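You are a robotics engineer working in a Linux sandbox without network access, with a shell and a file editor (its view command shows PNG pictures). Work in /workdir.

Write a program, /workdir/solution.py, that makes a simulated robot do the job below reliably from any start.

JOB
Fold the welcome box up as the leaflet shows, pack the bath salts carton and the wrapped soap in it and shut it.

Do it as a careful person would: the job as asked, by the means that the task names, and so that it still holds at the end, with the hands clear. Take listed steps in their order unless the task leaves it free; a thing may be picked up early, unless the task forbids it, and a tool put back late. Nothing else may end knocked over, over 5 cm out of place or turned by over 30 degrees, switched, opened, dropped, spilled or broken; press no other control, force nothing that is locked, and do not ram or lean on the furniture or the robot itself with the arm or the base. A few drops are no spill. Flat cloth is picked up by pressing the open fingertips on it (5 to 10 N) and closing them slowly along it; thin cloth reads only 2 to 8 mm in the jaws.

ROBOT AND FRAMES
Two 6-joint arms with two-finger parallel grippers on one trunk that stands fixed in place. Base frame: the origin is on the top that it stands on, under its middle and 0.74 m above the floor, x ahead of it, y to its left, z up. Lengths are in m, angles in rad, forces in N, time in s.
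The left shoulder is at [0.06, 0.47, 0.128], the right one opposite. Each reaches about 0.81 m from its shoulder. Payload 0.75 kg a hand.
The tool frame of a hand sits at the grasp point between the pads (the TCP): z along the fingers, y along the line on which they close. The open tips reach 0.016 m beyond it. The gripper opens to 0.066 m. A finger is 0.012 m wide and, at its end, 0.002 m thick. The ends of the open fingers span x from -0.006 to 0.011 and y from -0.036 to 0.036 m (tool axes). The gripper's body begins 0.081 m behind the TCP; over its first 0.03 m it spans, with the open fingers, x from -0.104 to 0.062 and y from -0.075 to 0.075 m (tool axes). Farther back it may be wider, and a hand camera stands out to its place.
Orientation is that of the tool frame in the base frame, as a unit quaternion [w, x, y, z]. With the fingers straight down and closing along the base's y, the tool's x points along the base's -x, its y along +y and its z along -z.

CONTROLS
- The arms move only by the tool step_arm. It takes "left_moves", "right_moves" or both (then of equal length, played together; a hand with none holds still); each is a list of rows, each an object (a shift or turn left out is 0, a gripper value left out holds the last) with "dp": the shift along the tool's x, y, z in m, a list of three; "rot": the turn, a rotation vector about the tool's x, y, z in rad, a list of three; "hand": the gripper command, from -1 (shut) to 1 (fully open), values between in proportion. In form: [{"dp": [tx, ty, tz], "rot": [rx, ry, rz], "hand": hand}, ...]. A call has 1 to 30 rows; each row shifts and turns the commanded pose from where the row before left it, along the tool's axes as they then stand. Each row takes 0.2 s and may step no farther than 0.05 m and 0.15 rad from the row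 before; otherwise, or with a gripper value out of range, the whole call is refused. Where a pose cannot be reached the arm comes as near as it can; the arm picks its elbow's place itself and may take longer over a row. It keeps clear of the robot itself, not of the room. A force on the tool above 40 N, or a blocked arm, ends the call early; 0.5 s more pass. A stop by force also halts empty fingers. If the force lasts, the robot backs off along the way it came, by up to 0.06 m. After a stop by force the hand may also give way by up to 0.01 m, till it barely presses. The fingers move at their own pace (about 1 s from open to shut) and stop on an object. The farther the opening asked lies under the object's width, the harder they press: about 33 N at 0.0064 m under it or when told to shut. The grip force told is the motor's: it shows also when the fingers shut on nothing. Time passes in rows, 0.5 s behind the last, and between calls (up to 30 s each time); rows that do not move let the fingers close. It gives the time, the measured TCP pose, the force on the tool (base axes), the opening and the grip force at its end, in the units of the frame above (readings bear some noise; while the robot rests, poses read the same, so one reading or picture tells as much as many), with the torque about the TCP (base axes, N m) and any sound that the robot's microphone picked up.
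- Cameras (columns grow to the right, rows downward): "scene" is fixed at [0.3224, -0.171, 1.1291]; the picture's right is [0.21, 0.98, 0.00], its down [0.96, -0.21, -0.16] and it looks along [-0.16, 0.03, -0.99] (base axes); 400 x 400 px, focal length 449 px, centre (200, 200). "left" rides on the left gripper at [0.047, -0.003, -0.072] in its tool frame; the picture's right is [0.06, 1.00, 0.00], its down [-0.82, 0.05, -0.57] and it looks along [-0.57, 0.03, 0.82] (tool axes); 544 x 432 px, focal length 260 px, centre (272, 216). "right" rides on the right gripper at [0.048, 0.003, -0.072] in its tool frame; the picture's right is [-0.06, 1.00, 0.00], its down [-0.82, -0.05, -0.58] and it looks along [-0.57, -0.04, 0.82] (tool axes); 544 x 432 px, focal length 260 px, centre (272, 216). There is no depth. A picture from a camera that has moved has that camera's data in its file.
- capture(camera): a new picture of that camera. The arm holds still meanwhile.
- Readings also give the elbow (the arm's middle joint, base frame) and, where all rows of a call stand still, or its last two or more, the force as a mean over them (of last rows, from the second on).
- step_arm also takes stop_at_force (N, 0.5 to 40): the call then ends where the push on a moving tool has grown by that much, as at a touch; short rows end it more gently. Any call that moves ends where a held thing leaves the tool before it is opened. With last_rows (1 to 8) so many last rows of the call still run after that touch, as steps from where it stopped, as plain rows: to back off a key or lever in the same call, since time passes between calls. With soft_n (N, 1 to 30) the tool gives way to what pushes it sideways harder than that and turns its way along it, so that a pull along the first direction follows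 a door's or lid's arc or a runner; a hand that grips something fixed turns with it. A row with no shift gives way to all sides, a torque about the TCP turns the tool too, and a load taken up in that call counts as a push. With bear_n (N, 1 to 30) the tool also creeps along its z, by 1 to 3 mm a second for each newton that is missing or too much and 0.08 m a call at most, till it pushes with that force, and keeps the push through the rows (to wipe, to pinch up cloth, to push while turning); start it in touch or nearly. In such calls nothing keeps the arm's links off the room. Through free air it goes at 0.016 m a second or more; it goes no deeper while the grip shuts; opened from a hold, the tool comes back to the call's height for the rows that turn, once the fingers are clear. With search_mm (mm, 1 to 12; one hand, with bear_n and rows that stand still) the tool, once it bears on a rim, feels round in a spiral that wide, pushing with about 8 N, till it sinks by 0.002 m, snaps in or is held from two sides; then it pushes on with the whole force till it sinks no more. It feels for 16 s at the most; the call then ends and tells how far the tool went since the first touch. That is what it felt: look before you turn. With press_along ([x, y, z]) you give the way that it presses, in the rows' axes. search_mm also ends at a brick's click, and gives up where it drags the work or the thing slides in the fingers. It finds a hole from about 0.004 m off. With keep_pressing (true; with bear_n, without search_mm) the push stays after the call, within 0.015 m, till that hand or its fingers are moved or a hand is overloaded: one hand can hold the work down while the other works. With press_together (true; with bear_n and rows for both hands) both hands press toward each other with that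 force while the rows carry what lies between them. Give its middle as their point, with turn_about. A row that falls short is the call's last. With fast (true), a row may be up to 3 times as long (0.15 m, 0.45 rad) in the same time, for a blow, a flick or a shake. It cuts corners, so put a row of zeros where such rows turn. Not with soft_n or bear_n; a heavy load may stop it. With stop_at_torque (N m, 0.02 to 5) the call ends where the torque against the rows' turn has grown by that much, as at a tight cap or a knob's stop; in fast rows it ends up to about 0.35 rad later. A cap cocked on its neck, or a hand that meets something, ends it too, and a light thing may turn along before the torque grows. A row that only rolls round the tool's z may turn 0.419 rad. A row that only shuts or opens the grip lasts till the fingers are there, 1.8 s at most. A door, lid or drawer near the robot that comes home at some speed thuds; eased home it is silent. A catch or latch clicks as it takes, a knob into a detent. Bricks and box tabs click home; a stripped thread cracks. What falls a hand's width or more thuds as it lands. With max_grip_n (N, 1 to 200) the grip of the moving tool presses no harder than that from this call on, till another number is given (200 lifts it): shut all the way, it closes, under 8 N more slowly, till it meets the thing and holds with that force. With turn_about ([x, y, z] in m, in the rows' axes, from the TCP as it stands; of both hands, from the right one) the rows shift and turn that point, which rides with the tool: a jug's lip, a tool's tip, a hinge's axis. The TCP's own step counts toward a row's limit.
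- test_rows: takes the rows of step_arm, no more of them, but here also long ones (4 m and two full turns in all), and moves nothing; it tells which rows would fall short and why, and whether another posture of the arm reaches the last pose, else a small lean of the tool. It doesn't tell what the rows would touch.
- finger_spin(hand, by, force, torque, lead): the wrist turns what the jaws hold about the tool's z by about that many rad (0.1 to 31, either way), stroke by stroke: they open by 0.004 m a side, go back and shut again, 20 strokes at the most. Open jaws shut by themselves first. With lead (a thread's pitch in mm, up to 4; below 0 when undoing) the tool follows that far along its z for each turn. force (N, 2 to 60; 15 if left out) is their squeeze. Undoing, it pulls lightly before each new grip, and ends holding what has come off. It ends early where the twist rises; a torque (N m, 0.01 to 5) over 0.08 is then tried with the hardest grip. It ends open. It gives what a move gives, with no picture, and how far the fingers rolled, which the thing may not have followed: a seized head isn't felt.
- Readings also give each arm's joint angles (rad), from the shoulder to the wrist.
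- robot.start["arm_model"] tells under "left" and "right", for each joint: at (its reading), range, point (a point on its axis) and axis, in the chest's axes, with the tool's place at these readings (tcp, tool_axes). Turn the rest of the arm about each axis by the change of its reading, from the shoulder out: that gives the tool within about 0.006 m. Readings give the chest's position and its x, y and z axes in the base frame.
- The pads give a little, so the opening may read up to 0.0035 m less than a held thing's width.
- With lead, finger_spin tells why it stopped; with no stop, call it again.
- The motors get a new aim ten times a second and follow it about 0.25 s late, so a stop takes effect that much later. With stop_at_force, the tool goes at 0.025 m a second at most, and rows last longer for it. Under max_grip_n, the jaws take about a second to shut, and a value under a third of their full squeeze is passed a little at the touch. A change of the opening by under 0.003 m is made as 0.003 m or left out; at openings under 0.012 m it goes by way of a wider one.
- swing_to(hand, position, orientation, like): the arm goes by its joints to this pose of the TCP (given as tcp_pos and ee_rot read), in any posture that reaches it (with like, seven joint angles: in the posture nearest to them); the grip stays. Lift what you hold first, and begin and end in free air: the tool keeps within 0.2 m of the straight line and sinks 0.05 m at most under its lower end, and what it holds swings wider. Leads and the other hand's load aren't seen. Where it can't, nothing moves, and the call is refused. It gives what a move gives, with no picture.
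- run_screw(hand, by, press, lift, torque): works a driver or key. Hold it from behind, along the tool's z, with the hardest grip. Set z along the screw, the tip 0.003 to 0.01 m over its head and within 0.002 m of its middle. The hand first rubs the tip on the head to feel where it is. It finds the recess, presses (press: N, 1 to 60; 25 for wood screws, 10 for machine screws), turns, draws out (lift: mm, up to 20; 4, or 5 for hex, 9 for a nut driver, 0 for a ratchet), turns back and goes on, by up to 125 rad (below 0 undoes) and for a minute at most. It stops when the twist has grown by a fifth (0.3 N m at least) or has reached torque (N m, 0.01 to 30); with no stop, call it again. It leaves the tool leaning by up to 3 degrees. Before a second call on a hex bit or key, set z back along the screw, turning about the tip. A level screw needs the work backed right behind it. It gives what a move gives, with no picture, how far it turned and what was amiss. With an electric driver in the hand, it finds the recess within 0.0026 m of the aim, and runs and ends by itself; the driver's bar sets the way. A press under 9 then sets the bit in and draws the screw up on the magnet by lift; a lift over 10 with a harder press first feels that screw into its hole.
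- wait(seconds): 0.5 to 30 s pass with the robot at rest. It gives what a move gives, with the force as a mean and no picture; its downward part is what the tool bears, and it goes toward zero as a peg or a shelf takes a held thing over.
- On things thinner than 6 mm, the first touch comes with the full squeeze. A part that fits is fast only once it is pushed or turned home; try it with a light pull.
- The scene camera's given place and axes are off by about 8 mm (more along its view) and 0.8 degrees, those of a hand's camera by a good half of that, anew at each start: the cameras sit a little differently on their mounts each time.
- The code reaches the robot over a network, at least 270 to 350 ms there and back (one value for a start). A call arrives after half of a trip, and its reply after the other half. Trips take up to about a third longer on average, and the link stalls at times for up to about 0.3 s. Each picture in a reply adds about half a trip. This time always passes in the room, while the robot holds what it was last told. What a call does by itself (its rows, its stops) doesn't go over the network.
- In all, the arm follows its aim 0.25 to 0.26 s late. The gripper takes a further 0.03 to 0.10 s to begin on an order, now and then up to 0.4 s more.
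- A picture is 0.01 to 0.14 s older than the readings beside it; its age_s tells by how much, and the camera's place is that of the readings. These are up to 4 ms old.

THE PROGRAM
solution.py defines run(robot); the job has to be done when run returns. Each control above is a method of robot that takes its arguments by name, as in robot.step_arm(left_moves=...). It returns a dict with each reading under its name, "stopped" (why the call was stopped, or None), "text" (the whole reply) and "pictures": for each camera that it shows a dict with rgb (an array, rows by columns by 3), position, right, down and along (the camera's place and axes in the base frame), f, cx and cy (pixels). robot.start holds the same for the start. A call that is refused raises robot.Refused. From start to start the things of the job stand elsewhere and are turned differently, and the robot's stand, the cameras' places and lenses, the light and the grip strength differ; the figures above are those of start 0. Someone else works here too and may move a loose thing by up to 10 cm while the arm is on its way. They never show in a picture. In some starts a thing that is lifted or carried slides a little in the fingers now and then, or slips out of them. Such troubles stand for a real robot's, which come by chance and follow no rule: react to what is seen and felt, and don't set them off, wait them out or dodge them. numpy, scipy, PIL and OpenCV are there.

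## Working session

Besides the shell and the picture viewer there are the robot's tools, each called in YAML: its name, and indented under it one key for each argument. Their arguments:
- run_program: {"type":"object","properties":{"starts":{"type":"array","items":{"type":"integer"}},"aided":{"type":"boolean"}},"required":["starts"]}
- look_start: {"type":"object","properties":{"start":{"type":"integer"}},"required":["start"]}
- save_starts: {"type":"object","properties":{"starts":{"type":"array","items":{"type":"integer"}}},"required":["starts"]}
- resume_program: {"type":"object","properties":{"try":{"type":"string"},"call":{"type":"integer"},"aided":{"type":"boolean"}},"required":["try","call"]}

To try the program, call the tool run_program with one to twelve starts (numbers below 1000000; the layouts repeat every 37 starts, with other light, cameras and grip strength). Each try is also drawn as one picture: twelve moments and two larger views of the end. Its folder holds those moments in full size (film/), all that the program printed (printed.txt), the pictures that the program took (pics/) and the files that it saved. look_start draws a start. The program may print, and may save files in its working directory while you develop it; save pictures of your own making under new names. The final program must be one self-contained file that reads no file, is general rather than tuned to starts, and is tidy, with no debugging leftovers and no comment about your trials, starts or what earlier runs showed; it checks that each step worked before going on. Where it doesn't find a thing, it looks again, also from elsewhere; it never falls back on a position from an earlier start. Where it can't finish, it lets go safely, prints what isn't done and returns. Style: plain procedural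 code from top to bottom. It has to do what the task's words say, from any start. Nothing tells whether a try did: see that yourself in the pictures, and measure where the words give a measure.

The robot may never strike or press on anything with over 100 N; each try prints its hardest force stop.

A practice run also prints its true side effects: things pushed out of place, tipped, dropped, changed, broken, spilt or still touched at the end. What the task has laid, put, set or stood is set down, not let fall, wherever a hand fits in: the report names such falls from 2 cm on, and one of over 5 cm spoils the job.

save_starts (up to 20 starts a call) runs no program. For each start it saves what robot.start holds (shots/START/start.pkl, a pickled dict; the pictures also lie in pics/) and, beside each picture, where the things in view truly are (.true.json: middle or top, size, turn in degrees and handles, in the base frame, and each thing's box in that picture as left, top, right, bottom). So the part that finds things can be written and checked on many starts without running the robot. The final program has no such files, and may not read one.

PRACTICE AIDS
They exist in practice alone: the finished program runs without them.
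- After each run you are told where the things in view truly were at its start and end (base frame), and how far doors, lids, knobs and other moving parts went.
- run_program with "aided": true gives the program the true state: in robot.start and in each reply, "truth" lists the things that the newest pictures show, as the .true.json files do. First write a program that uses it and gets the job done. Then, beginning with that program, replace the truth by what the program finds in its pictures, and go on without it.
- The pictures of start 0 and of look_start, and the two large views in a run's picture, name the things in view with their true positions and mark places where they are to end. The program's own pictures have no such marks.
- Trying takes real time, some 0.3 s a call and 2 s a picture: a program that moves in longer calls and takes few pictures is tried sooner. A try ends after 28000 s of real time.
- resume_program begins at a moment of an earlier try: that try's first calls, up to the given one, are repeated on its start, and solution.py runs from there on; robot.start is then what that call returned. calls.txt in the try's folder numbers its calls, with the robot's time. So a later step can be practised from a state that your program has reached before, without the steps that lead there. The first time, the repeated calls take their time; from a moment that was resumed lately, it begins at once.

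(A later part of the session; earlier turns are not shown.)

```bash
cd /workdir && sed -n 1,330p src/steps.py
```

```text
# ---------------------------------------------------------------- handling the card
# A state is a pose of the box, taken from where it now lies, with its fold angles.
# The poses of a way are in the box's frame. Each hand works at the end of the box that is nearer to it.

HEEL = np.array([0.0085, 0, 0.016])
NARROW = 0.002
HERE = np.eye(4)
SIDE_WALL = ("outer", "rim", "inner")
EARS = ("front ear", "back ear")


def side_of(hand):
    return 1 if (hand == "left") == (world["facing"] > 0) else -1


def sided(name, hand):
    return name + ("+" if side_of(hand) > 0 else "-")


def latched(hand):
    return world["tabs"][hand] >= 2


def begun(hand):
    return world["angles"][sided("outer", hand)] > 25


def state(pose=HERE, **angles):
    return pose, dict(world["angles"], **angles)


def sweep(start, end, step=10):
    return np.linspace(start, end, int(abs(end - start) / step) + 2)


def leaning(place, side, lean, azimuth, roll=0, point=TIP):
    """The tool standing on a place and leaning out over one end of the box."""
    out = np.array([side * cos(azimuth), sin(azimuth), 0])
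    z = -out * sin(lean) - EZ * cos(lean)
    return tool_pose(place, z, rot(z * np.radians(side * roll)) @ (out * cos(lean) - EZ * sin(lean)), point)


def plan(hand, options, states, gap, box=None, things=None):
    box = world["box"] if box is None else box
    return best_way(hand, [(cost, box @ np.array(poses), label) for cost, poses, label in options],
                    [box_points(box @ pose, angles) for pose, angles in states], gap,
                    surroundings(hand) if things is None else things)


def watch(hand):
    """Bring the hand to where its camera has the box in view."""
    side, options = side_of(hand), []
    for azimuth, far in product((-30, -15, 0, 20), (0.17, 0.22, 0.28)):
        place = [side * far * cos(azimuth), far * sin(azimuth), 0.13 + far / 2]
        options.append((0.004 * abs(azimuth + 30) + far, [leaning(place, side, 25, azimuth)], None))
    _, Q, _ = plan(hand, options, [state()], FULL_GAP, things=surroundings(hand) + [0, 0, 0, 0.02])
    try:
        travel(hand, REST[hand] if Q is None else Q[0])
    except Trouble:
        rest(hand)


def look(worked=()):
    """Measure the box's place and folds; those just worked on may have come to any angle."""
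    for hand in HANDS:
        if not arms[hand]["at work"]:
            watch(hand)
    fixed = {sided(name, hand) for hand in HANDS for name in SIDE_WALL + EARS if latched(hand)}
    world["angles"].update(dict.fromkeys(fixed, 90.0))
    doubts = {name: 100 if name in worked else 15 for name, angle in world["angles"].items()
              if name not in fixed and (angle or name in worked)}
    views, expected = take_views(), world["angles"]
    for attempt in range(4):
        if attempt == 2:
            views, world["angles"] = views[:2] + overview(), expected
            seek_box(views)
        fit_box(views, dict.fromkeys(doubts, 100) if attempt == 3 else doubts)
        if agreement(views) > (0.53, 0.42, 0.5, 0.33)[attempt]:
            return views
    raise Trouble("the box is not in sight")


def approach(hand, options, states, gap, things=None):
    """Bring the hand to the start of the best way and see that the box is still there; gives the way's label."""
    _, Q, label = plan(hand, options, states, gap, things=things)
    if Q is None:
        raise NoRoom("no room for the %s hand" % hand)
    travel(hand, Q[0], gap)
    if not arms[other(hand)]["at work"] and agreement([take_view(other(hand)), take_view("scene")]) < 0.25:
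        raise Trouble("the box is no longer where it was")
    arms[hand]["at work"] = True
    return label


def follow(hand, poses, step=0.015):
    move(hand, [world["box"] @ T for T in poses], step)


def work_card(hand, way):
    """Follow poses, each with its opening, while the card slides between the fingers."""
    for T, gap in way:
        for attempt in range(3):
            try:
                move(hand, [world["box"] @ T], 0.008, None if gap == arms[hand]["gap"] else gap)
                break
            except Trouble as trouble:
                if "left the tool" not in str(trouble) or attempt == 2:
                    raise


def pinches(panel, spots, states):
    """Ways to lead a panel through states, pinched at one of the spots (cost, x, y, heading) on the flat blank."""
    frames = [pose @ panel_frames(angles)[panel] for pose, angles in states]
    middle = 2 * CARD if panel.startswith("outer") else CARD / 2
    options = []
    for cost, x, y, heading in spots:
        z = np.array([cos(heading), sin(heading), 0])
        for flip in (1, -1):
            grasp = tool_pose([x, y, middle], z, flip * np.cross(EZ, z))
            poses = [F @ grasp for F in frames]
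            options.append((cost, [drawn_back(poses[0], 0.05), *poses, drawn_back(poses[-1], 0.05)], grasp))
    return options


def pinch(hand, panel, spots, states, gap=0.04):
    arms[hand]["holds"] = panel, approach(hand, pinches(panel, spots, states), states[:1] + states, gap)
    lead(hand, states[:1])
    shut, least = (0.0025, 0.0042) if panel.startswith("outer") else (0, 0.0004)
    set_gap(hand, shut)
    if felt_gap(hand) < least:
        raise Trouble("the %s hand missed the card" % hand)


def holding(hand, states):
    panel, grasp = arms[hand]["holds"]
    return [pose @ panel_frames(angles)[panel] @ grasp for pose, angles in states]


def lead(hand, states):
    follow(hand, holding(hand, states))
    world["angles"] = dict(states[-1][1])


def let_set(seconds=2):
    """Give an overbent crease time to take its set."""
    act("wait", seconds=seconds)


def let_go(hand):
    """Ease off, open and draw back; a stop on the way is no reason to stay."""
    arm = arms[hand]
    for _ in range(3):
        if not arm["at work"]:
            return
        with suppress(Trouble):
            if arm["push"].any():
                move(hand, [shifted(aim(hand), z=0 if "holds" in arm else 0.004)], 0.002, push=np.zeros(3))
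            if arm.pop("holds", None):
                set_gap(hand, max(arm["gap"], 0.032))
            move(hand, [drawn_back(aim(hand), 0.055)], 0.02)
            arm["at work"] = False
    if arm["at work"]:
        raise Trouble("the %s hand cannot get clear" % hand)


def let_go_both():
    for hand in sorted(HANDS, key=lambda hand: arms[hand]["push"].any()):
        let_go(hand)


def presses(hand, spots, azimuths, leans=(20, 30, 39)):
    """Ways to put the fingertips on flat card; fingers that lean farther can catch in it."""
    side = side_of(hand)
    return [(0.05 * k, [shifted(T, z=0.05), T], T) for k, (x, y) in enumerate(spots) for azimuth in azimuths for lean in leans
            for roll in (0, 75) for T in [leaning([side * x, y, CARD], side, lean, azimuth, roll, HEEL)]]


def hold_down(hand, states, leans=(30, 20)):
    """Pin the box to the table by this hand's side wall: press on it while it lies flat, pinch it once it stands."""
    side = side_of(hand)
    if latched(hand):
        spots = [(0.1 * k, side * (0.113 + lean / 7500), -lean / 1200, 90 + side * (90 - lean)) for k, lean in enumerate(leans)]
        pinch(hand, sided("outer", hand), spots, states, 0.032)
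        bear(hand, 7)
    elif begun(hand):
        raise NoRoom("the %s hand has nothing to hold the box by" % hand)
    else:
        T = approach(hand, presses(hand, [(0.125, 0), (0.165, -0.02)], (0, -25)), states, NARROW)
        press_on(hand, world["box"] @ T, 8)


# ---------------------------------------------------------------- the front and back walls

def station():
    """Where the box is made up: midway between the arms, with room for the lid behind it."""
    ahead = world["clutter"][abs(world["clutter"][:, 1]) < 0.25, 0].min(initial=1.0)
    return on_table(0.26 if world["facing"] else np.clip(ahead - 0.17, 0.177, 0.19), 0, world["facing"] - np.pi / 2)


def away_from(goal, distance, turn):
    offset = inv(goal) @ world["box"]
    return np.linalg.norm(offset[:2, 3]) > distance or abs(yaw_of(offset)) > np.radians(turn)


def card_room(poses, angles, all_lifted=False):
    """The card's room to the robot's feet, under which it passes unless lifted, and to the clutter, at poses (x, y, yaw)."""
    points = box_points(HERE, angles)
    points = points[points[:, 2] < 0.06][::3]
    feet, clutter = from_map(world["room"], placed(poses, points)).transpose(2, 0, 1)
    return np.c_[feet[:, (points[:, 2] > 0.003) | all_lifted].min(1), clutter.min(1)]


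def front_spots(hand, leans=range(-20, 50, 10)):
    side = side_of(hand)
    return [(0.003 * abs(lean), side * 0.045, -0.093, 90 + side * lean) for lean in leans]


def overhang(box, hand):
    return -inland(apply(box, [side_of(hand) * 0.045, -0.093, 0]))


def rising():
    return [state(front=angle) for angle in (20, 40, 65, 90, 115)]


def edge_place():
    """A hand and a place at the table's edge, to which the blank can slide, where that hand can raise the front wall."""
    best, states = (-np.inf, None, None), rising()
    for hand in HANDS:
        out = (overhang(world["box"], hand) - 0.036) * np.cos(world["facing"])
        shifts = [(out, y) for y in sorted(np.arange(-0.15, 0.16, 0.015), key=abs)]
        for shift in [(0, 0)] + shifts if abs(out) < 0.014 else shifts:
            box, cost = shifted(world["box"], *shift), 0.3 * any(shift) + 2 * abs(shift[1])
            way_in = card_room(np.linspace(flat_pose(box), [station()[0, 3], *flat_pose(box)[1:]], 12), states[3][1])
            room = min(way_in[:, 0].min() / 0.02, way_in[0, 1] / 0.02, 1)
            if room > 0.2 and room - cost > best[0]:
                ease, _, _ = plan(hand, pinches("front", front_spots(hand, range(-20, 70, 10)), states), states[:1] + states,
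                                  FULL_GAP, box, scenery())
                best = max(best, (min(ease, room) - cost, hand, box), key=lambda way: way[0])
    if best[1] is None:
        raise Trouble("no place to take hold of the front wall")
    return best[1:]


def raised_card():
    card = box_points(world["box"], world["angles"])
    return balls(card[card[:, 2] > 0.012])


def drag(spots, shifts, soundings=0):
    """Press shut fingertips on one of either hand's spots and draw them along by one of the (cost, shift), which it gives."""
    ways = {hand: [] for hand in HANDS}
    for hand, (cost, shift), off, pushed, lean in product(HANDS, shifts, (0, -35, 35, -70, 70), (0, 180), (35, 20)):
        for k, spot in enumerate(spots[hand]):
            T = leaning(spot, 1, lean, np.degrees(np.arctan2(shift[1], shift[0])) + side_of(hand) * off + pushed, 0, HEEL)
            poses = [shifted(T, z=0.05), T, shifted(T, *shift), shifted(T, *shift + 0.05 * EZ)]
            ways[hand].append((cost + 0.05 * k + 0.005 * abs(off) + 1.5 * (lean < 35), poses, (T, shift)))
    fixed = np.r_[scenery(), raised_card()]
    hand = max(HANDS, key=lambda hand: plan(hand, ways[hand], [state()], NARROW, things=fixed)[0])
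    rest(other(hand))
    T, shift = approach(hand, ways[hand], [state()], NARROW, np.r_[surroundings(hand), raised_card()])
    met = feel_down(hand, soundings, 0.002, 6)
    press_on(hand, shifted(aim(hand), z=0.003) if met else world["box"] @ T, 13)
    move(hand, [shifted(aim(hand), *world["box"][:3, :3] @ shift)], 0.012)
    return world["box"][:3, :3] @ shift


def slide(goal):
    """Draw the flat blank along the table."""
    spots = {hand: [(side_of(hand) * 0.04, y, CARD) for y in (0.035, 0.15)] for hand in HANDS}
    drag(spots, [(0, (inv(world["box"]) @ goal)[:3, 3] * 1.1)])
    world["box"] = goal


def raise_front():
    """Slide the front wall out over the table's edge; once it is there, pinch it and bend it up."""
    hand, goal = edge_place()
    if clear_way([world["box"], goal]):
        return
    if away_from(goal, 0.001, 1):
        return slide(goal)
    rest(other(hand))
    pinch(hand, "front", front_spots(hand, range(-20, 70, 10)), rising(), FULL_GAP)
    lead(hand, [state(front=angle) for angle in [*sweep(20, 115, 6), *sweep(110, 65, 6)]])


def tipping():
    """The floor tipped up and over the back wall, which stays on the table."""
    return [state(turn_about(PANELS["back"]["pivot"], EX, -np.radians(angle)), back=angle,
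                  front=np.interp(angle, (100, 140), (90, 120)) - angle) for angle in range(0, 141, 5)]


def back_presses(hand):
    return presses(hand, [(0.06, 0.104), (0.06, 0.125)], (0, 10, 20, 30, 45, 60))


def tipping_ease(box, hand):
    """How freely this hand could tip the floor there while the other holds the back wall down."""
    states, things = [state()] + tipping()[::4], scenery()
    ease, Q, _ = plan(hand, pinches("front", front_spots(hand), states), states[:1] + states, 0.035, box, things)
    if Q is None:
        return ease
    things = np.concatenate([things] + [arm_balls(hand, q, 0) for q in Q[2:8]])
    return min(ease, plan(other(hand), back_presses(other(hand)), states[1:7:5], NARROW, box, things)[0])


def route_to(goal):
    """The arc to a place (x, y, yaw) that leaves the box most room, or None where there is too little."""
    straight, angles = np.linspace(flat_pose(world["box"]), goal, 13), state(front=85)[1]
    bulge = sin(np.linspace(0, 180, 13))[:, None]

    def score(bends):
        room = card_room((straight + bulge * bends[:, None]).reshape(-1, 3), angles).reshape(len(bends), -1)
        return -np.exp(-room / 0.005).mean(1) - np.linalg.norm(bends * [1, 1, 0.1], axis=1)

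    route = straight + bulge * search(score, (0, 0, 0), (0.08, 0.08, 0.6), (0.02, 0.02, 0.15), 3)[0]
    room = card_room(route, angles).min(1)
    return [on_table(*pose) for pose in route] if room.min() > min(room[0], 0) - 0.003 else None


def tipping_place():
    """A hand and a place, here or as near as can be, with room to tip the floor over."""
    here = flat_pose(world["box"])
    places = np.r_[[here], flat_pose(station()) + np.mgrid[-0.2:0.2:0.01, -0.2:0.2:0.01, -0.63:0.64:0.07].reshape(3, -1).T]
    room = np.concatenate([card_room(part, state(front=90)[1], True).min(1) for part in np.array_split(places, 30)])
    merit = 15 * np.minimum(room, 0.016) - np.linalg.norm((places - here) * [1, 1, 0.1], axis=1)
    merit[0] += 0.03
    merit[(room < 0.002) | (inland(places) < 0)] = -np.inf
```

```bash
cd /workdir && sed -n 660,970p src/steps.py
```

```text
def gripping(hand):
    return link["reply"][hand + "_grasp_force"] > 4


def finger_room(name, pose):
    return block_distance(pose, GRIP_ZONE, np.r_[scenery(), item_balls(name), raised_card()])


def hemmed(name):
    """Whether an item that is still to be picked up touches the other one, or leaves the fingers no room."""
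    pose = world["items"][name]
    apart = block_distance(pose, item_block(name), item_balls(name)) > 0.002
    return name not in world["seated"] and not (apart and finger_room(name, pose) > 0)


def draw_out(name):
    """Draw an item that cannot be picked up where it lies toward more room."""
    start, things, shifts = world["items"][name], obstacles(name), []
    for heading, distance in product(range(0, 360, 30), (0.07, 0.022, 0.012)):
        shift = distance * np.array([cos(heading), sin(heading), 0])
        end = shifted(start, *world["box"][:3, :3] @ shift)
        rooms = [block_distance(pose, item_block(name) * [1, 1, 4], things) for pose in lines([start, end], 0.008)]
        gain = finger_room(name, end) - finger_room(name, start)
        if min(rooms) > min(rooms[0], 0.003) - 0.002 and gain > 0.003 and inland(end[:3, 3]) > 0.06:
            shifts.append((-30 * gain - 10 * np.mean(rooms), shift))
    if not shifts:
        raise NoRoom("no room to pick up the %s" % name)
    top = apply(inv(world["box"]) @ start, EZ * ITEMS[name] / 2)
    world["items"][name] = shifted(start, *drag(dict.fromkeys(HANDS, [top]), shifts, 21))


def reach_for(name, goals):
    """Bring a hand over an item that it can carry to a goal; gives the hand, the grasp and the route."""
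    size, card = ITEMS[name], box_points(HERE, world["angles"])
    lid = balls(apply(world["box"], card[card[:, 2] > 0.062] * [1.2, 1, 1]))
    for _ in range(2):
        start, options = world["items"][name], carries(name, routes_to(name, goals))
        rest_both()
        ways = {hand: best_way(hand, options, [apply(world["box"], card)], size[1], np.r_[surroundings(hand, name), lid])
                for hand in HANDS}
        hand = max(HANDS, key=lambda hand: ways[hand][0])
        _, Q, label = ways[hand]
        if Q is None:
            draw_out(name)
            raise Trouble("the %s had to be drawn out first" % name)
        travel(hand, Q[0])
        views = [take_view(hand), take_view("scene")]
        seen, fit = find_block(views, name, size, start, 0.03)
        if fit < 0.3:
            arms[hand]["balked"].append(Q[0])
            break
        world["items"][name] = seen
        if abs(yaw_of(inv(start) @ seen)) < 0.25:
            return hand, *label
    del world["items"][name]
    raise Trouble("the %s is not seen where it was" % name)


def put(name, goals):
    """Pick an item up, carry it low, and set it down at one of the goals."""
    (hand, grasp, route), size = reach_for(name, goals), ITEMS[name]
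    seen = world["items"].pop(name)
    arms[hand]["at work"] = True
    set_gap(hand, FULL_GAP if finger_room(name, seen) > 0.01 else size[1] + 0.009)
    move(hand, [shifted(seen, z=0.05) @ grasp, shifted(seen, z=0.036) @ grasp])
    if feel_down(hand, 10, 0.0028, 7):
        raise Trouble("the %s hand came down on something at the %s" % (hand, name))
    move(hand, [seen @ grasp])
    set_gap(hand, size[1] - 0.005)
    if not gripping(hand) or felt_gap(hand) > size[1] + 0.006:
        set_gap(hand, FULL_GAP)
        raise Trouble("the %s hand missed the %s" % (hand, name))
    try:
        move(hand, [pose @ grasp for pose in route[1:-1] + [shifted(route[-1], z=0.01)]], 0.026)
    except Trouble:
        if gripping(hand):
            reached = np.argmin([np.linalg.norm(pose @ grasp - aim(hand)) for pose in route])
            move(hand, [pose @ grasp for pose in route[reached::-1]])
            set_gap(hand, FULL_GAP)
        raise
    with suppress(Trouble):
        move(hand, [route[-1] @ grasp], 0.003)
    set_gap(hand, size[1] + 0.006)
    move(hand, [lifted(route[-1], OVER_WALL) @ grasp])
    arms[hand]["at work"] = False
    world["items"][name] = shifted(on_table(*flat_pose(route[-1])), z=size[2] / 2)


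def set_aside(name, near, kept_clear):
    """Lay an item down within easy reach, close to a pose and away from the given balls."""
    places = plane(near[:2, 3], 0.36, 0.03).reshape(-1, 3) + EZ * ITEMS[name][2] / 2
    things = np.r_[scenery(), item_balls(name), kept_clear]
    reach = cdist(places[:, :2], [SHOULDER[hand][:2] for hand in HANDS]).min(1)
    free = (cdist(places, things[:, :3]) - things[:, 3]).min(1) > 0.075
    free &= (inland(places) > 0.08) & (abs(reach - 0.33) < 0.12) & (abs(places[:, 1]) < 0.42)
    goals = [(np.linalg.norm(place - near[:3, 3]), frame(near[:3, :3], place)) for place in places[free]]
    put(name, sorted(goals, key=lambda goal: goal[0])[:12:3])


def clear_way(poses):
    """Set aside an item that lies where the card goes along these poses or on to the station; tells if there was one."""
    if all(map(latched, HANDS)):
        return False
    blank = box_points(HERE, dict(world["angles"], front=0))[::3] * [1.15, 1, 0]
    swept = balls(np.concatenate([apply(pose, blank) for pose in lines(poses + [station()], 0.03)]))
    for name, pose in world["items"].items():
        if block_distance(pose, item_block(name), swept) < 0.012:
            set_aside(name, pose, swept[::2])
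            return True
    return False


def free_item(name):
    """Make room round an item that the box hems in: lean the lid back, or move the box away and fetch the item out."""
    hand = HANDS[int(world["items"][name][1, 3] < 0)]
    if world["angles"]["lid"] + world["angles"]["back"] > 81:
        hold_down(other(hand), [state()])
        lean_lid_back(hand)
    elif not away_from(station(), 0.05, 15):
        carry(station() @ frame(p=(-0.1 * side_of(hand), 0, 0)))
    else:
        set_aside(name, station() @ on_table(0.22 * side_of(hand), 0, np.pi / 2), balls(box_points(station(), world["angles"])))
        carry(station())


def pack(name):
    """Lay an item at a free end of the box: the far one first, so that the second need not pass over it."""
    (x, y), start = SEATS[name], world["items"][name]
    z = CARD + ITEMS[name][2] / 2 + 0.002
    seats = [world["box"] @ frame(ry(-np.sign(at) * 0.08) @ rz(np.pi / 2), (at, y, z)) for at in (x, -x)]
    seats.sort(key=lambda seat: -np.linalg.norm((seat - start)[:2, 3]))
    world["seated"].discard(name)
    try:
        put(name, [(0, max(seats, key=lambda seat: min(block_distance(seat, item_block(name), item_balls(name)), 0.008)))])
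        world["seated"].add(name)
    except NoRoom:
        if packed(name, 0.03):
            raise
        free_item(name)


# ---------------------------------------------------------------- the lid

def lid_down():
    return world["angles"]["lid"] + world["angles"]["back"] > 176


def fold_wing(hand):
    side, wing, angles = side_of(hand), sided("wing", hand), world["angles"]
    over = [state(lid=np.interp(angle, (20, 90), (angles["lid"], -8)), tuck=angles["tuck"] - 35 * (angle > 115),
                  **{wing: angle}) for angle in sweep(angles[wing], 135)]
    back = [state(lid=-8, **{wing: angle}) for angle in sweep(125, 80)]
    hold_down(other(hand), [state()])
    spots = [(0.01 * abs(lean - 30), side * 0.11, 0.192, -90 - side * lean) for lean in range(10, 50, 10)]
    pinch(hand, wing, spots, over + back[2:])
    lead(hand, over)
    let_set()
    lead(hand, back)
    let_go(hand)


def fold_tuck(hand):
    side, angles = side_of(hand), world["angles"]
    over = [state(tuck=angle, lid=np.interp(angle, (60, 123), (angles["lid"], -29))) for angle in sweep(angles["tuck"], 123)]
    back = [state(tuck=angle, lid=np.interp(angle, (75, 123), (-3, -29))) for angle in sweep(115, 75)]
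    hold_down(other(hand), [state()])
    spots = [(0.01 * abs(lean - 40), side * 0.015, 0.257, -90 - side * lean) for lean in range(30, 55, 5)]
    pinch(hand, "tuck", spots, over + back)
    lead(hand, over)
    let_set()
    lead(hand, back)
    let_go(hand)


def squeeze_wing(hand):
    """Squeeze a wing flat onto the lid from the side, so that it stays turned in past square."""
    side, wing, options = side_of(hand), sided("wing", hand), []
    lid = panel_frames(world["angles"])["lid"]
    for lean in (15, 25, 35):
        for flip in (1, -1):
            way = []
            for angle in sweep(world["angles"][wing] - 12, 169, 14):
                behind = np.interp(angle, (100, 150), (0.014, 0))
                gap = 0.032 * sin(angle) + CARD + behind
                place = [side * (0.0775 + 0.032 * cos(angle)), 0.174, gap / 2 - behind]
                way.append((lid @ tool_pose(place, [-side * cos(lean), -sin(lean), 0], flip * EY), gap))
            options.append((0.01 * abs(lean - 25), [drawn_back(way[0][0], 0.04)] + [T for T, _ in way], way))
    hold_down(other(hand), [state()])
    way = approach(hand, options, [state()], 0.05)
    work_card(hand, way)
    let_set()
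    work_card(hand, way[-2:0:-1])
    world["angles"][wing] = 99
    let_go(hand)


def closing(side, flip, tilt):
    """The open hand's way that brings the lid over, turns the tuck flap in behind the front wall and presses both home."""
    def astride(behind, before):
        z = np.cross(unit(behind - before), EX) * cos(tilt) - side * EX * sin(tilt)
        return tool_pose((behind + before) / 2, z, flip * EX), np.linalg.norm(behind - before)

    def spot(panel, y, lid, tuck):
        return apply(panel_frames(state(lid=lid, tuck=tuck)[1])[panel], [0, y, 0])

    tuck = world["angles"]["tuck"]
    over = [(lid, tuck) for lid in sweep(min(world["angles"]["lid"] - 4, 45), 52, 14)]
    tucking = [(52, tuck), (52, 90), (55, 112), (62, 114), (67, 112), (71, 104)]
    home = [(74, 98), (80, 95), (85, 92), (88, 90), (90, 90), (91.5, 90)]
    span = FULL_GAP * np.array([0, cos(8), -sin(8)])
    way = [astride(tip, tip - span) for tip in [spot("lid", 0.2086, *each) for each in over]]
    way += [astride(spot("lid", 0.1926, *each), spot("tuck", 0.2526, *each)) for each in tucking]
    way += [astride(tip, tip - 0.05 * EY) for tip in [spot("lid", 0.1976, *each) for each in home]]
    return way, [state(lid=lid, tuck=tuck) for lid, tuck in over[:1] + over + tucking + home]


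def shut_lid(hand):
    side, holder, options = side_of(hand), other(hand), []
    rims = [(0.01 * abs(lean - 45), [drawn_back(T, 0.05), T], T) for lean in (38, 45, 52) for flip in (1, -1)
            for T in [tool_pose([-side * 0.084, -0.01, 0.0585], [side * sin(lean), 0, -cos(lean)], flip * EY)]]
    press_on(holder, world["box"] @ approach(holder, rims, [state()], 0), 7)
    for flip in (1, -1):
        for tilt in (8, 16, 24):
            way, states = closing(side, flip, tilt)
            options.append((0.005 * tilt, [drawn_back(way[0][0], 0.06)] + [T for T, _ in way], way))
    work_card(hand, approach(hand, options, states, FULL_GAP))
    let_set()
    world["angles"].update(dict.fromkeys(("lid", "tuck", "wing+", "wing-"), 90.0))
    let_go(hand)


# ---------------------------------------------------------------- the job

def next_step(tries):
    """The first thing that is not yet as the leaflet shows it: its name, what it changes, its step and argument."""
    angles = world["angles"]

    def short(fold, good, enough):
        return angles[fold] < (good if tries[fold] < 2 else enough)

    def in_turn(name, right_first=False):
        return HANDS[(tries[name] + right_first) % 2]

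    tray = all(map(latched, HANDS))
    if tray and lid_down():
        return None
    for name in ITEMS:
        if name not in world["items"] and (tray or tries[name + " found"] < 2):
            return name + " found", [], find_item, name
    stuck = list(filter(hemmed, sorted(world["items"])))
    if stuck and tries["room round the items"] < 7:
        return "room round the items", stuck, draw_out, stuck[tries["room round the items"] % len(stuck)]
    for name in ITEMS:
        laid = name in world["seated"] or tries[name + " packed"] > 4
        if tray and not (laid and packed(name, 0.006 * (tries[name + " packed"] - 1))):
            return name + " packed", [name], pack, name
    ears_flat = max(angles[sided(ear, hand)] for ear in EARS for hand in HANDS) < 30
    if angles["front"] < 30 and ears_flat:
        return "front wall up", ["front"], raise_front
    if angles["back"] < 50 and ears_flat:
        return "back wall up", ["front", "back"], fold_back
    if away_from(station(), *((0.008, 3) if world.get("cramped") else (0.025, 8))) and angles["lid"] < 30:
        return "box between the arms", [], carry, station()
    if short("front", 82, 60) and ears_flat:
        return "front", ["front"], square_front, in_turn("front", world["box"][1, 3] < -0.008)
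    for hand in HANDS:
        for ear, step in zip(EARS, (fold_front_ear, fold_back_ear)):
            if short(sided(ear, hand), 72, 62) and all(latched(each) or not begun(each) for each in HANDS):
                return sided(ear, hand), [sided(ear, hand)], step, hand
    askew = abs(angles["front"] - 88) > 3 and not any(map(latched, HANDS))
    if askew and tries["front square"] < 2 + tries[sided("side wall", "left")]:
        return "front square", ["front"], straighten_front, next(filter(begun, HANDS), in_turn("front square"))
    for hand in HANDS:
        folds = [sided(name, hand) for name in SIDE_WALL]
        if not latched(hand):
            standing = angles[folds[0]] > 83 and not world.get("pressed")
            return sided("side wall", hand), folds, press_tabs_home if standing else fold_side, hand
    for hand in HANDS:
        if angles[sided("wing", hand)] < 55:
            return sided("wing crease", hand), [sided("wing", hand), "lid"], fold_wing, hand
    if short("tuck", 55, 40):
        return "tuck", ["tuck", "lid"], fold_tuck, in_turn("tuck")
    for hand in HANDS:
        if short(sided("wing", hand), 89, 84) or not tries[sided("wing", hand)]:
            return sided("wing", hand), [sided("wing", hand), "lid"], squeeze_wing, hand
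    return "lid shut", ["lid"], shut_lid, in_turn("lid shut")


def do_job(tries):
    while step := next_step(tries):
        name, changed, action, *arguments = step
        tries[name] += 1
        if tries[name] > (14 if name.endswith("wall up") else 7):
            raise Trouble("the step '%s' keeps failing" % name)
        aboard = {item: inv(world["box"]) @ pose for item, pose in world["items"].items()
                  if tries[item + " packed"] and packed(item, 0.03) and item not in changed}
        try:
            world["cramped"] = False
            action(*arguments)
        except Trouble as trouble:
            print("%s: %s" % (name, trouble))
            world["cramped"] = isinstance(trouble, NoRoom)
        let_go_both()
        views = look(changed)
        for item in list(world["items"]):
            del tries[item + " found"]
            if item in aboard:
                world["items"][item] = world["box"] @ aboard[item]
            if not note_item(views, item) and item in changed:
                del world["items"][item]
```

```bash
cd /workdir && sed -n 330,660p src/steps.py
```

```text
    merit[(room < 0.002) | (inland(places) < 0)] = -np.inf
    best = (-np.inf, None, None)
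    while merit.max() > -np.inf and best[0] < 0.5:
        place, staying = places[merit.argmax()], merit.argmax() == 0
        box, route = on_table(*place), route_to(place)
        if route:
            best = max(best, *[(tipping_ease(box, hand) + 0.35 * staying, hand, box) for hand in HANDS], key=lambda way: way[0])
        judged = 0.005 if staying else 0.02 if route else 0.04
        merit[np.linalg.norm((places - place) * [1, 1, 0.2], axis=1) < judged] = -np.inf
    if best[1] is None:
        raise NoRoom("no room to fold the back wall")
    return best[1:]


def carry(goal):
    """Pinch the front wall and slide the box to a place, or as far toward it as one hand can."""
    box, upright, route = world["box"], max(world["angles"]["front"], 85), route_to(flat_pose(goal))
    if not route:
        raise NoRoom("no room to move the box")
    if clear_way(route):
        return

    def way(count):
        poses = inv(box) @ np.array(route[:count])
        return [state()] + [state(pose, front=upright) for pose in poses] + [state(poses[-1])]

    def merit(choice):
        hand, count = choice
        some = way(count)[::2]
        return 0.22 * count + plan(hand, pinches("front", front_spots(hand), some), some[:1] + some, 0.035, things=scenery())[0]

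    hand, count = max(product(HANDS, (13, 9, 5)), key=merit)
    rest(other(hand))
    pinch(hand, "front", front_spots(hand), way(count)[::2], 0.035)
    lead(hand, way(count))
    world["box"] = route[count - 1]


def steer(hand, goal):
    """Shift the pinched box until it is seen at a place close by."""
    for _ in range(3):
        if away_from(goal, 0.003, 1):
            move(hand, [goal @ inv(world["box"]) @ aim(hand)], 0.005)
            world["box"] = goal
            look()
    if away_from(goal, 0.008, 3):
        raise Trouble("the box does not follow the %s hand" % hand)


def fold_back():
    """Crease the back wall by tipping the floor over it, at a place with room for that."""
    hand, goal = tipping_place()
    if away_from(goal, 0.03, 8):
        return carry(goal)
    if clear_way([world["box"], goal]):
        return
    holder, states, there = other(hand), tipping(), inv(world["box"]) @ goal
    rest(holder)
    pinch(hand, "front", front_spots(hand), [state()] + [(there @ pose, angles) for pose, angles in states[::4]], 0.035)
    lead(hand, [state(front=angle) for angle in sweep(world["angles"]["front"], 90, 6)])
    steer(hand, goal)
    swept = [arm_balls(hand, inverse(hand, world["box"] @ T), 0) for T in holding(hand, states[:21:4])]
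    _, Q, T = plan(holder, back_presses(holder), states[:21:20], NARROW, things=np.concatenate([surroundings(holder)] + swept))
    if Q is None:
        raise NoRoom("no room to hold the back wall down")
    travel(holder, Q[0], NARROW)
    arms[holder]["at work"] = True
    press_on(holder, world["box"] @ T, 8)
    lead(hand, states[:21])
    bear(hand, 6)
    move(holder, [drawn_back(aim(holder), 0.05)], push=np.zeros(3))
    let_go(holder)
    rest(holder)
    lead(hand, states[21:])
    let_set()
    push_down(hand, 0)  # a floor that is pushed down on its way back shoves the box along
    lead(hand, [(shifted(pose, z=0.004 * (angles["back"] > 60)), angles) for pose, angles in states[::-1]])
    world["angles"].update(back=62, lid=5)
    lead(hand, [state(front=angle) for angle in [*sweep(90, 120, 6), *sweep(114, 62, 6)]])


def pushing(panel, side, angles, first, last, face=-1):
    """The way of shut fingertips that push a panel round its crease, from a first to a last touch (x, y, lean, azimuth)."""
    way = []
    for angle, (x, y, lean, azimuth) in zip(angles, np.linspace(first, last, len(angles))):
        F = panel_frames(state(**{panel: angle})[1])[panel]
        T = leaning(apply(F, [side * x, y, CARD * (face > 0)]), side, lean, azimuth)
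        T = shifted(T, *face * F[:3, 2] * (abs(F[:3, 2] @ T[:3, :2]) @ [0.0085, 0.003]))
        way.append(shifted(T, z=max(0.013 - apply(T, TIP)[2], 0)))
    return way


def push_over(hand, panel, bend, touches, behind=0.0, farther=()):
    """Push a panel well past square, and farther until it resists, so that it springs back to about square."""
    side, now = side_of(hand), world["angles"][panel]
    angles, options = sweep(now - 24, bend, 8), []
    for k, (first, last) in enumerate(touches):
        way = pushing(panel, side, angles, first, last)
        back = [T for T, angle in zip(way, angles) if angle > 64][::-1]
        way.insert(0, shifted(way[0], y=behind))
        options.append((0.03 * k, [drawn_back(way[0], 0.05)] + way, (way, back, last)))
    way, back, last = approach(hand, options, [state(**{panel: max(angle, now)}) for angle in [now, now, *angles]], NARROW)
    follow(hand, way, 0.025)
    free = felt_force(hand)[2]
    for T in pushing(panel, side, farther, last, last):
        if felt_force(hand)[2] - free < 9:
            follow(hand, [T])
    let_set(3)
    follow(hand, back, 0.025)
    world["angles"][panel] = 88
    let_go(hand)


def square_front(hand):
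    touches = [((x, -0.102, *first), (x, -0.102, *last)) for x in (0.035, 0.055)
               for first in ((45, -50), (45, -30), (36, -60)) for last in ((30, -10), (22, -10))]
    hold_down(other(hand), [state(), state(front=150)])
    push_over(hand, "front", 144, touches, farther=range(146, 165, 2))
    world["angles"].update({sided("front ear", each): -9 for each in HANDS})


def straighten_front(hand):
    states = [state(front=angle) for angle in sweep(world["angles"]["front"], 88, 6)]
    hold_down(other(hand), states)
    pinch(hand, "front", front_spots(hand), states, 0.035)
    lead(hand, states)


def fold_front_ear(hand):
    side, ear = side_of(hand), sided("front ear", hand)
    wall, now = world["angles"]["front"], world["angles"][ear]
    over = [state(front=np.interp(angle, (now, now + 35), (wall, 82)), **{ear: angle}) for angle in sweep(now, 150)]
    back = [state(front=np.interp(angle, (88, 150), (88.5, 82)), **{ear: angle}) for angle in sweep(140, 88)]
    hold_down(other(hand), [state()])
    spots = [(0.01 * abs(lean), side * 0.12, -0.083, 90 + side * lean) for lean in range(-10, 30, 10)]
    pinch(hand, ear, spots, over + back, 0.035)
    lead(hand, over)
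    let_set()
    lead(hand, back)
    let_go(hand)


def fold_back_ear(hand):
    touches = [((0.123, 0.088, *first), (0.123, 0.076, *last))
               for first in ((45, 0), (38, 10), (54, -10), (36, -5), (34, -15)) for last in ((45, -20), (45, -45), (26, -35))]
    hold_down(other(hand), [state()])
    push_over(hand, sided("back ear", hand), 150, touches, behind=0.022)


# ---------------------------------------------------------------- the side walls

# The inner fingertip's way under the flat side wall (or astride a half-folded one), over the ears and down inside:
# distance from the box's middle (mm), height (mm), lean (degrees), opening (mm).
# It lifts the wall under its outer panel and passes close over its top, so that the creases give from the floor upward,
# and it rises at the end, which lifts the tabs over the floor.
FROM_FLAT = [(235, 50, 45, 2), (215, 14, 45, 2), (142, 12, 45, 2), (137, 31, 45, 2), (126, 49, 45, 2), (114, 63, 42, 2),
             (102, 73, 38, 2), (88, 76, 36, 2), (79, 74, 34, 2), (73, 70, 32, 2), (59, 79, 20, 40), (54, 76, 21, 66),
             (47, 69, 22, 62)]
FROM_HALF = [(117, 109, 35, 62), (88, 68, 35, 62), (70, 68, 30, 58), (55, 66, 24, 56)]
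INSIDE = [(41, 58, 13, 58), (40, 45, 12, 53), (44, 31, 8, 46), (56, 20, 2, 33), (67, 16, -3, 23), (73, 17, -3, 16),
          (78, 20, -2, 10), (81, 22, 0, 4.5)]


def side_pose(side, tilt, out, height, lean=0, gap=0, y=-13):
    place = np.array([side * (out + cos(lean) * gap / 2), y, height - sin(lean) * gap / 2]) / 1000
    return tool_pose(place, [-side * sin(lean), tilt, -cos(lean)], EY)


def rolls(hand):
    """The box rolled onto its other end, so that a fingertip can slip under this hand's side wall."""
    side = side_of(hand)
    return [turn_about(np.array([-side * 0.0857, 0, 0]), -side * EY, np.radians(angle)) for angle in (0, 5, 10, 15)]


def hold_back_wall(hand):
    """Stand the back wall up by its ear and bear down on that."""
    side, ear, angles = side_of(hand), sided("back ear", hand), world["angles"]
    up = [state(back=angle, **{ear: np.interp(angle, (angles["back"], 92), (angles[ear], 90))})
          for angle in sweep(angles["back"], 94.5, 6)]
    pinch(hand, ear, [(0.01 * abs(lean - 40), side * 0.115, 0.085, -90 - side * lean) for lean in range(30, 50, 5)],
          up + [(pose, up[-1][1]) for pose in rolls(other(hand))], 0.035)
    lead(hand, up)
    bear(hand, 7)


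def square_back_wall(hand):
    """See how far the back wall has given way in the hand's grip, and stand it up again."""
    look()
    ear, _ = arms[hand]["holds"]
    arms[hand]["holds"] = ear, inv(world["box"] @ panel_frames(world["angles"])[ear]) @ aim(hand)
    lead(hand, [state(back=angle) for angle in sweep(world["angles"]["back"], 93, 4)])


def lean_lid_back(hand):
    """Bend the lid back, so that its wings are out of the side walls' way."""
    now, options = world["angles"]["lid"], []
    angles = sweep(now + 14, -36)
    for k, touch in enumerate(product([0.03], [0.205], (40, 30, 52), (-45, -60, -30))):
        way = pushing("lid", side_of(hand), angles, touch, touch, 1)
        options.append((0.03 * k, [drawn_back(way[0], 0.05)] + way, way))
    way = approach(hand, options, [state(lid=min(angle, now)) for angle in [now, *angles]], NARROW)
    follow(hand, way)
    let_set()
    follow(hand, way[:1:-1])
    world["angles"]["lid"] = -16
    let_go(hand)


def press_till_click(hand, most):
    for more in np.arange(3, most + 1, 3) - arms[hand]["push"][2]:
        if not latched(hand) and felt_force(hand)[2] < 24:
            push_down(hand, more)


def press_tabs_home(hand):
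    """Press on the rim of a side wall that stays shut but has not clicked."""
    T = side_pose(side_of(hand), 0.2, 83.3, 59, y=0)
    world["pressed"] = True
    if not latched(other(hand)):
        hold_back_wall(other(hand))
    approach(hand, [(0, [drawn_back(T, 0.04), T], None)], [state()], 0)
    press_on(hand, world["box"] @ T, 10)
    press_till_click(hand, 21)
    world["tabs"][hand] += 0.7  # tabs that stay silent under three such presses are home already


def fold_side(hand):
    """Stand a side wall up, roll it in over the ears and lock its tabs in the floor."""
    side, holder = side_of(hand), other(hand)
    world.update(locking=hand, pressed=False)
    if latched(holder):
        hold_down(holder, [state(pose) for pose in rolls(hand)], (11, 20))
    else:
        hold_back_wall(holder)
    if world["angles"]["lid"] + world["angles"]["back"] > 83:
        lean_lid_back(hand)
    if not latched(holder):
        square_back_wall(holder)
    flat = not begun(hand)
    rows, options = (FROM_FLAT if flat else FROM_HALF) + INSIDE, []
    for k, (tilt, roll) in enumerate(((0.2, 0), (-0.1, 1.2), (0.02, 1.1), (-0.2, 1.3))):
        way = [(side_pose(side, np.interp(lean, (18, 33), (0.2, tilt)), out, height, lean, gap)
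                @ turn_about(TIP, side * EZ, np.interp(out, (90, 145), (0, roll))), gap / 1000)
               for out, height, lean, gap in rows]
        options.append((0.05 * k, [T for T, _ in way], way))
    way = approach(hand, options, [state()], rows[0][3] / 1000)
    if flat:
        lead(holder, [state(pose) for pose in rolls(hand)])
        follow(hand, [T for T, _ in way[1:3]])
        lead(holder, [state(pose) for pose in rolls(hand)[::-1]])
    work_card(hand, way[3 if flat else 1:-len(INSIDE)])
    if not latched(holder):
        push_down(holder, 0)  # a back wall that leans in would be in the rim's way
        lead(holder, [state(back=91)])
    work_card(hand, way[-len(INSIDE):])
    if felt_gap(hand) > 0.009:
        set_gap(hand, FULL_GAP)
        raise Trouble("the side wall did not close")
    world["angles"].update({sided(name, hand): 90.0 for name in SIDE_WALL})
    if not latched(holder):
        let_go(holder)
    follow(hand, [side_pose(side, 0.2, 83.3, 8)], 0.002)
    press_till_click(hand, 12)
    move(hand, [true_pose(hand)], push=np.zeros(3))
    set_gap(hand, 0.04 if latched(hand) else FULL_GAP)
    move(hand, [drawn_back(aim(hand), 0.02)])
    let_go(hand)


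# ---------------------------------------------------------------- the carton and the soap

SEATS = {SALTS: (-0.03, 0.004), SOAP: (0.032, 0.004)}
OVER_WALL = 0.078
GRIP_ZONE = np.array([[(-0.026, -0.036, -0.05), (0.026, 0.036, 0.045)]])


def packed(name, slack=0.0):
    """Whether an item lies in the box, clear of where the wings and the tuck flap go."""
    if name not in world["items"]:
        return False
    corners = apply(inv(world["box"]) @ world["items"][name], block_corners(item_block(name)))
    return (abs(corners[:, :2] - [0, 0.005]) - slack < [0.07, 0.055]).all()


def find_item(name):
    if not any(note_item(views, name) for views in look_round()):
        raise Trouble("the %s is not in sight" % name)


def lifted(pose, height):
    """Higher up, and a little away from the lid."""
    return shifted(pose, *world["box"][:3, :3] @ [0, -0.1 * height, height])


def obstacles(name):
    return np.r_[scenery(), item_balls(name), balls(box_points(world["box"], world["angles"]))]


def routes_to(name, goals):
    """Free routes (cost, poses) for an item to any of the goals (cost, pose), the lower the better."""
    start, things, routes = world["items"][name], obstacles(name), []
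    side = np.sign((inv(world["box"]) @ start)[0, 3])

    def room(poses):
        return min(block_distance(pose, item_block(name), things) for pose in poses)

    for (cost, goal), turn, low in product(goals, (0, np.pi), (0.032, OVER_WALL)):
        end = goal @ frame(rz(turn))
        above = lifted(end, OVER_WALL)
        ways = [(0, [lifted(end, low)])]
        for far, forward_by in ((0.18, 0.02), (0.26, 0.02), (0.2, 0.05)):
            beside = shifted(end, *world["box"][:3, :3] @ [side * far, -forward_by, 0])
            ways.append((far / 3, [shifted(beside, z=low), shifted(beside, z=OVER_WALL), above]))
        for extra, stops in ways:
            way = lines([shifted(start, z=low)] + stops, 0.025)
            if room(way) > min(0.01, room([start, above]) - 0.005):
                routes.append((cost + extra + 3 * low + 0.002 * len(way), [start, *way, end]))
    return routes


def carries(name, routes):
    """Ways to take an item by its long sides and carry it along one of the routes."""
    options = []
    for cost, route in routes:
        poses = np.array([shifted(route[0], z=0.07), *route, lifted(route[-1], OVER_WALL)])
        for lean, flip in product((0, -5, 5, -12, 12, -20, 20), (1, -1)):
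            grasp = tool_pose([-0.006 * np.sign(lean), 0, 0.005 - ITEMS[name][2] / 2], [sin(lean), 0, -cos(lean)], flip * EX)
            options.append((cost + 0.004 * abs(lean), poses @ grasp, (grasp, route)))
    return options
```

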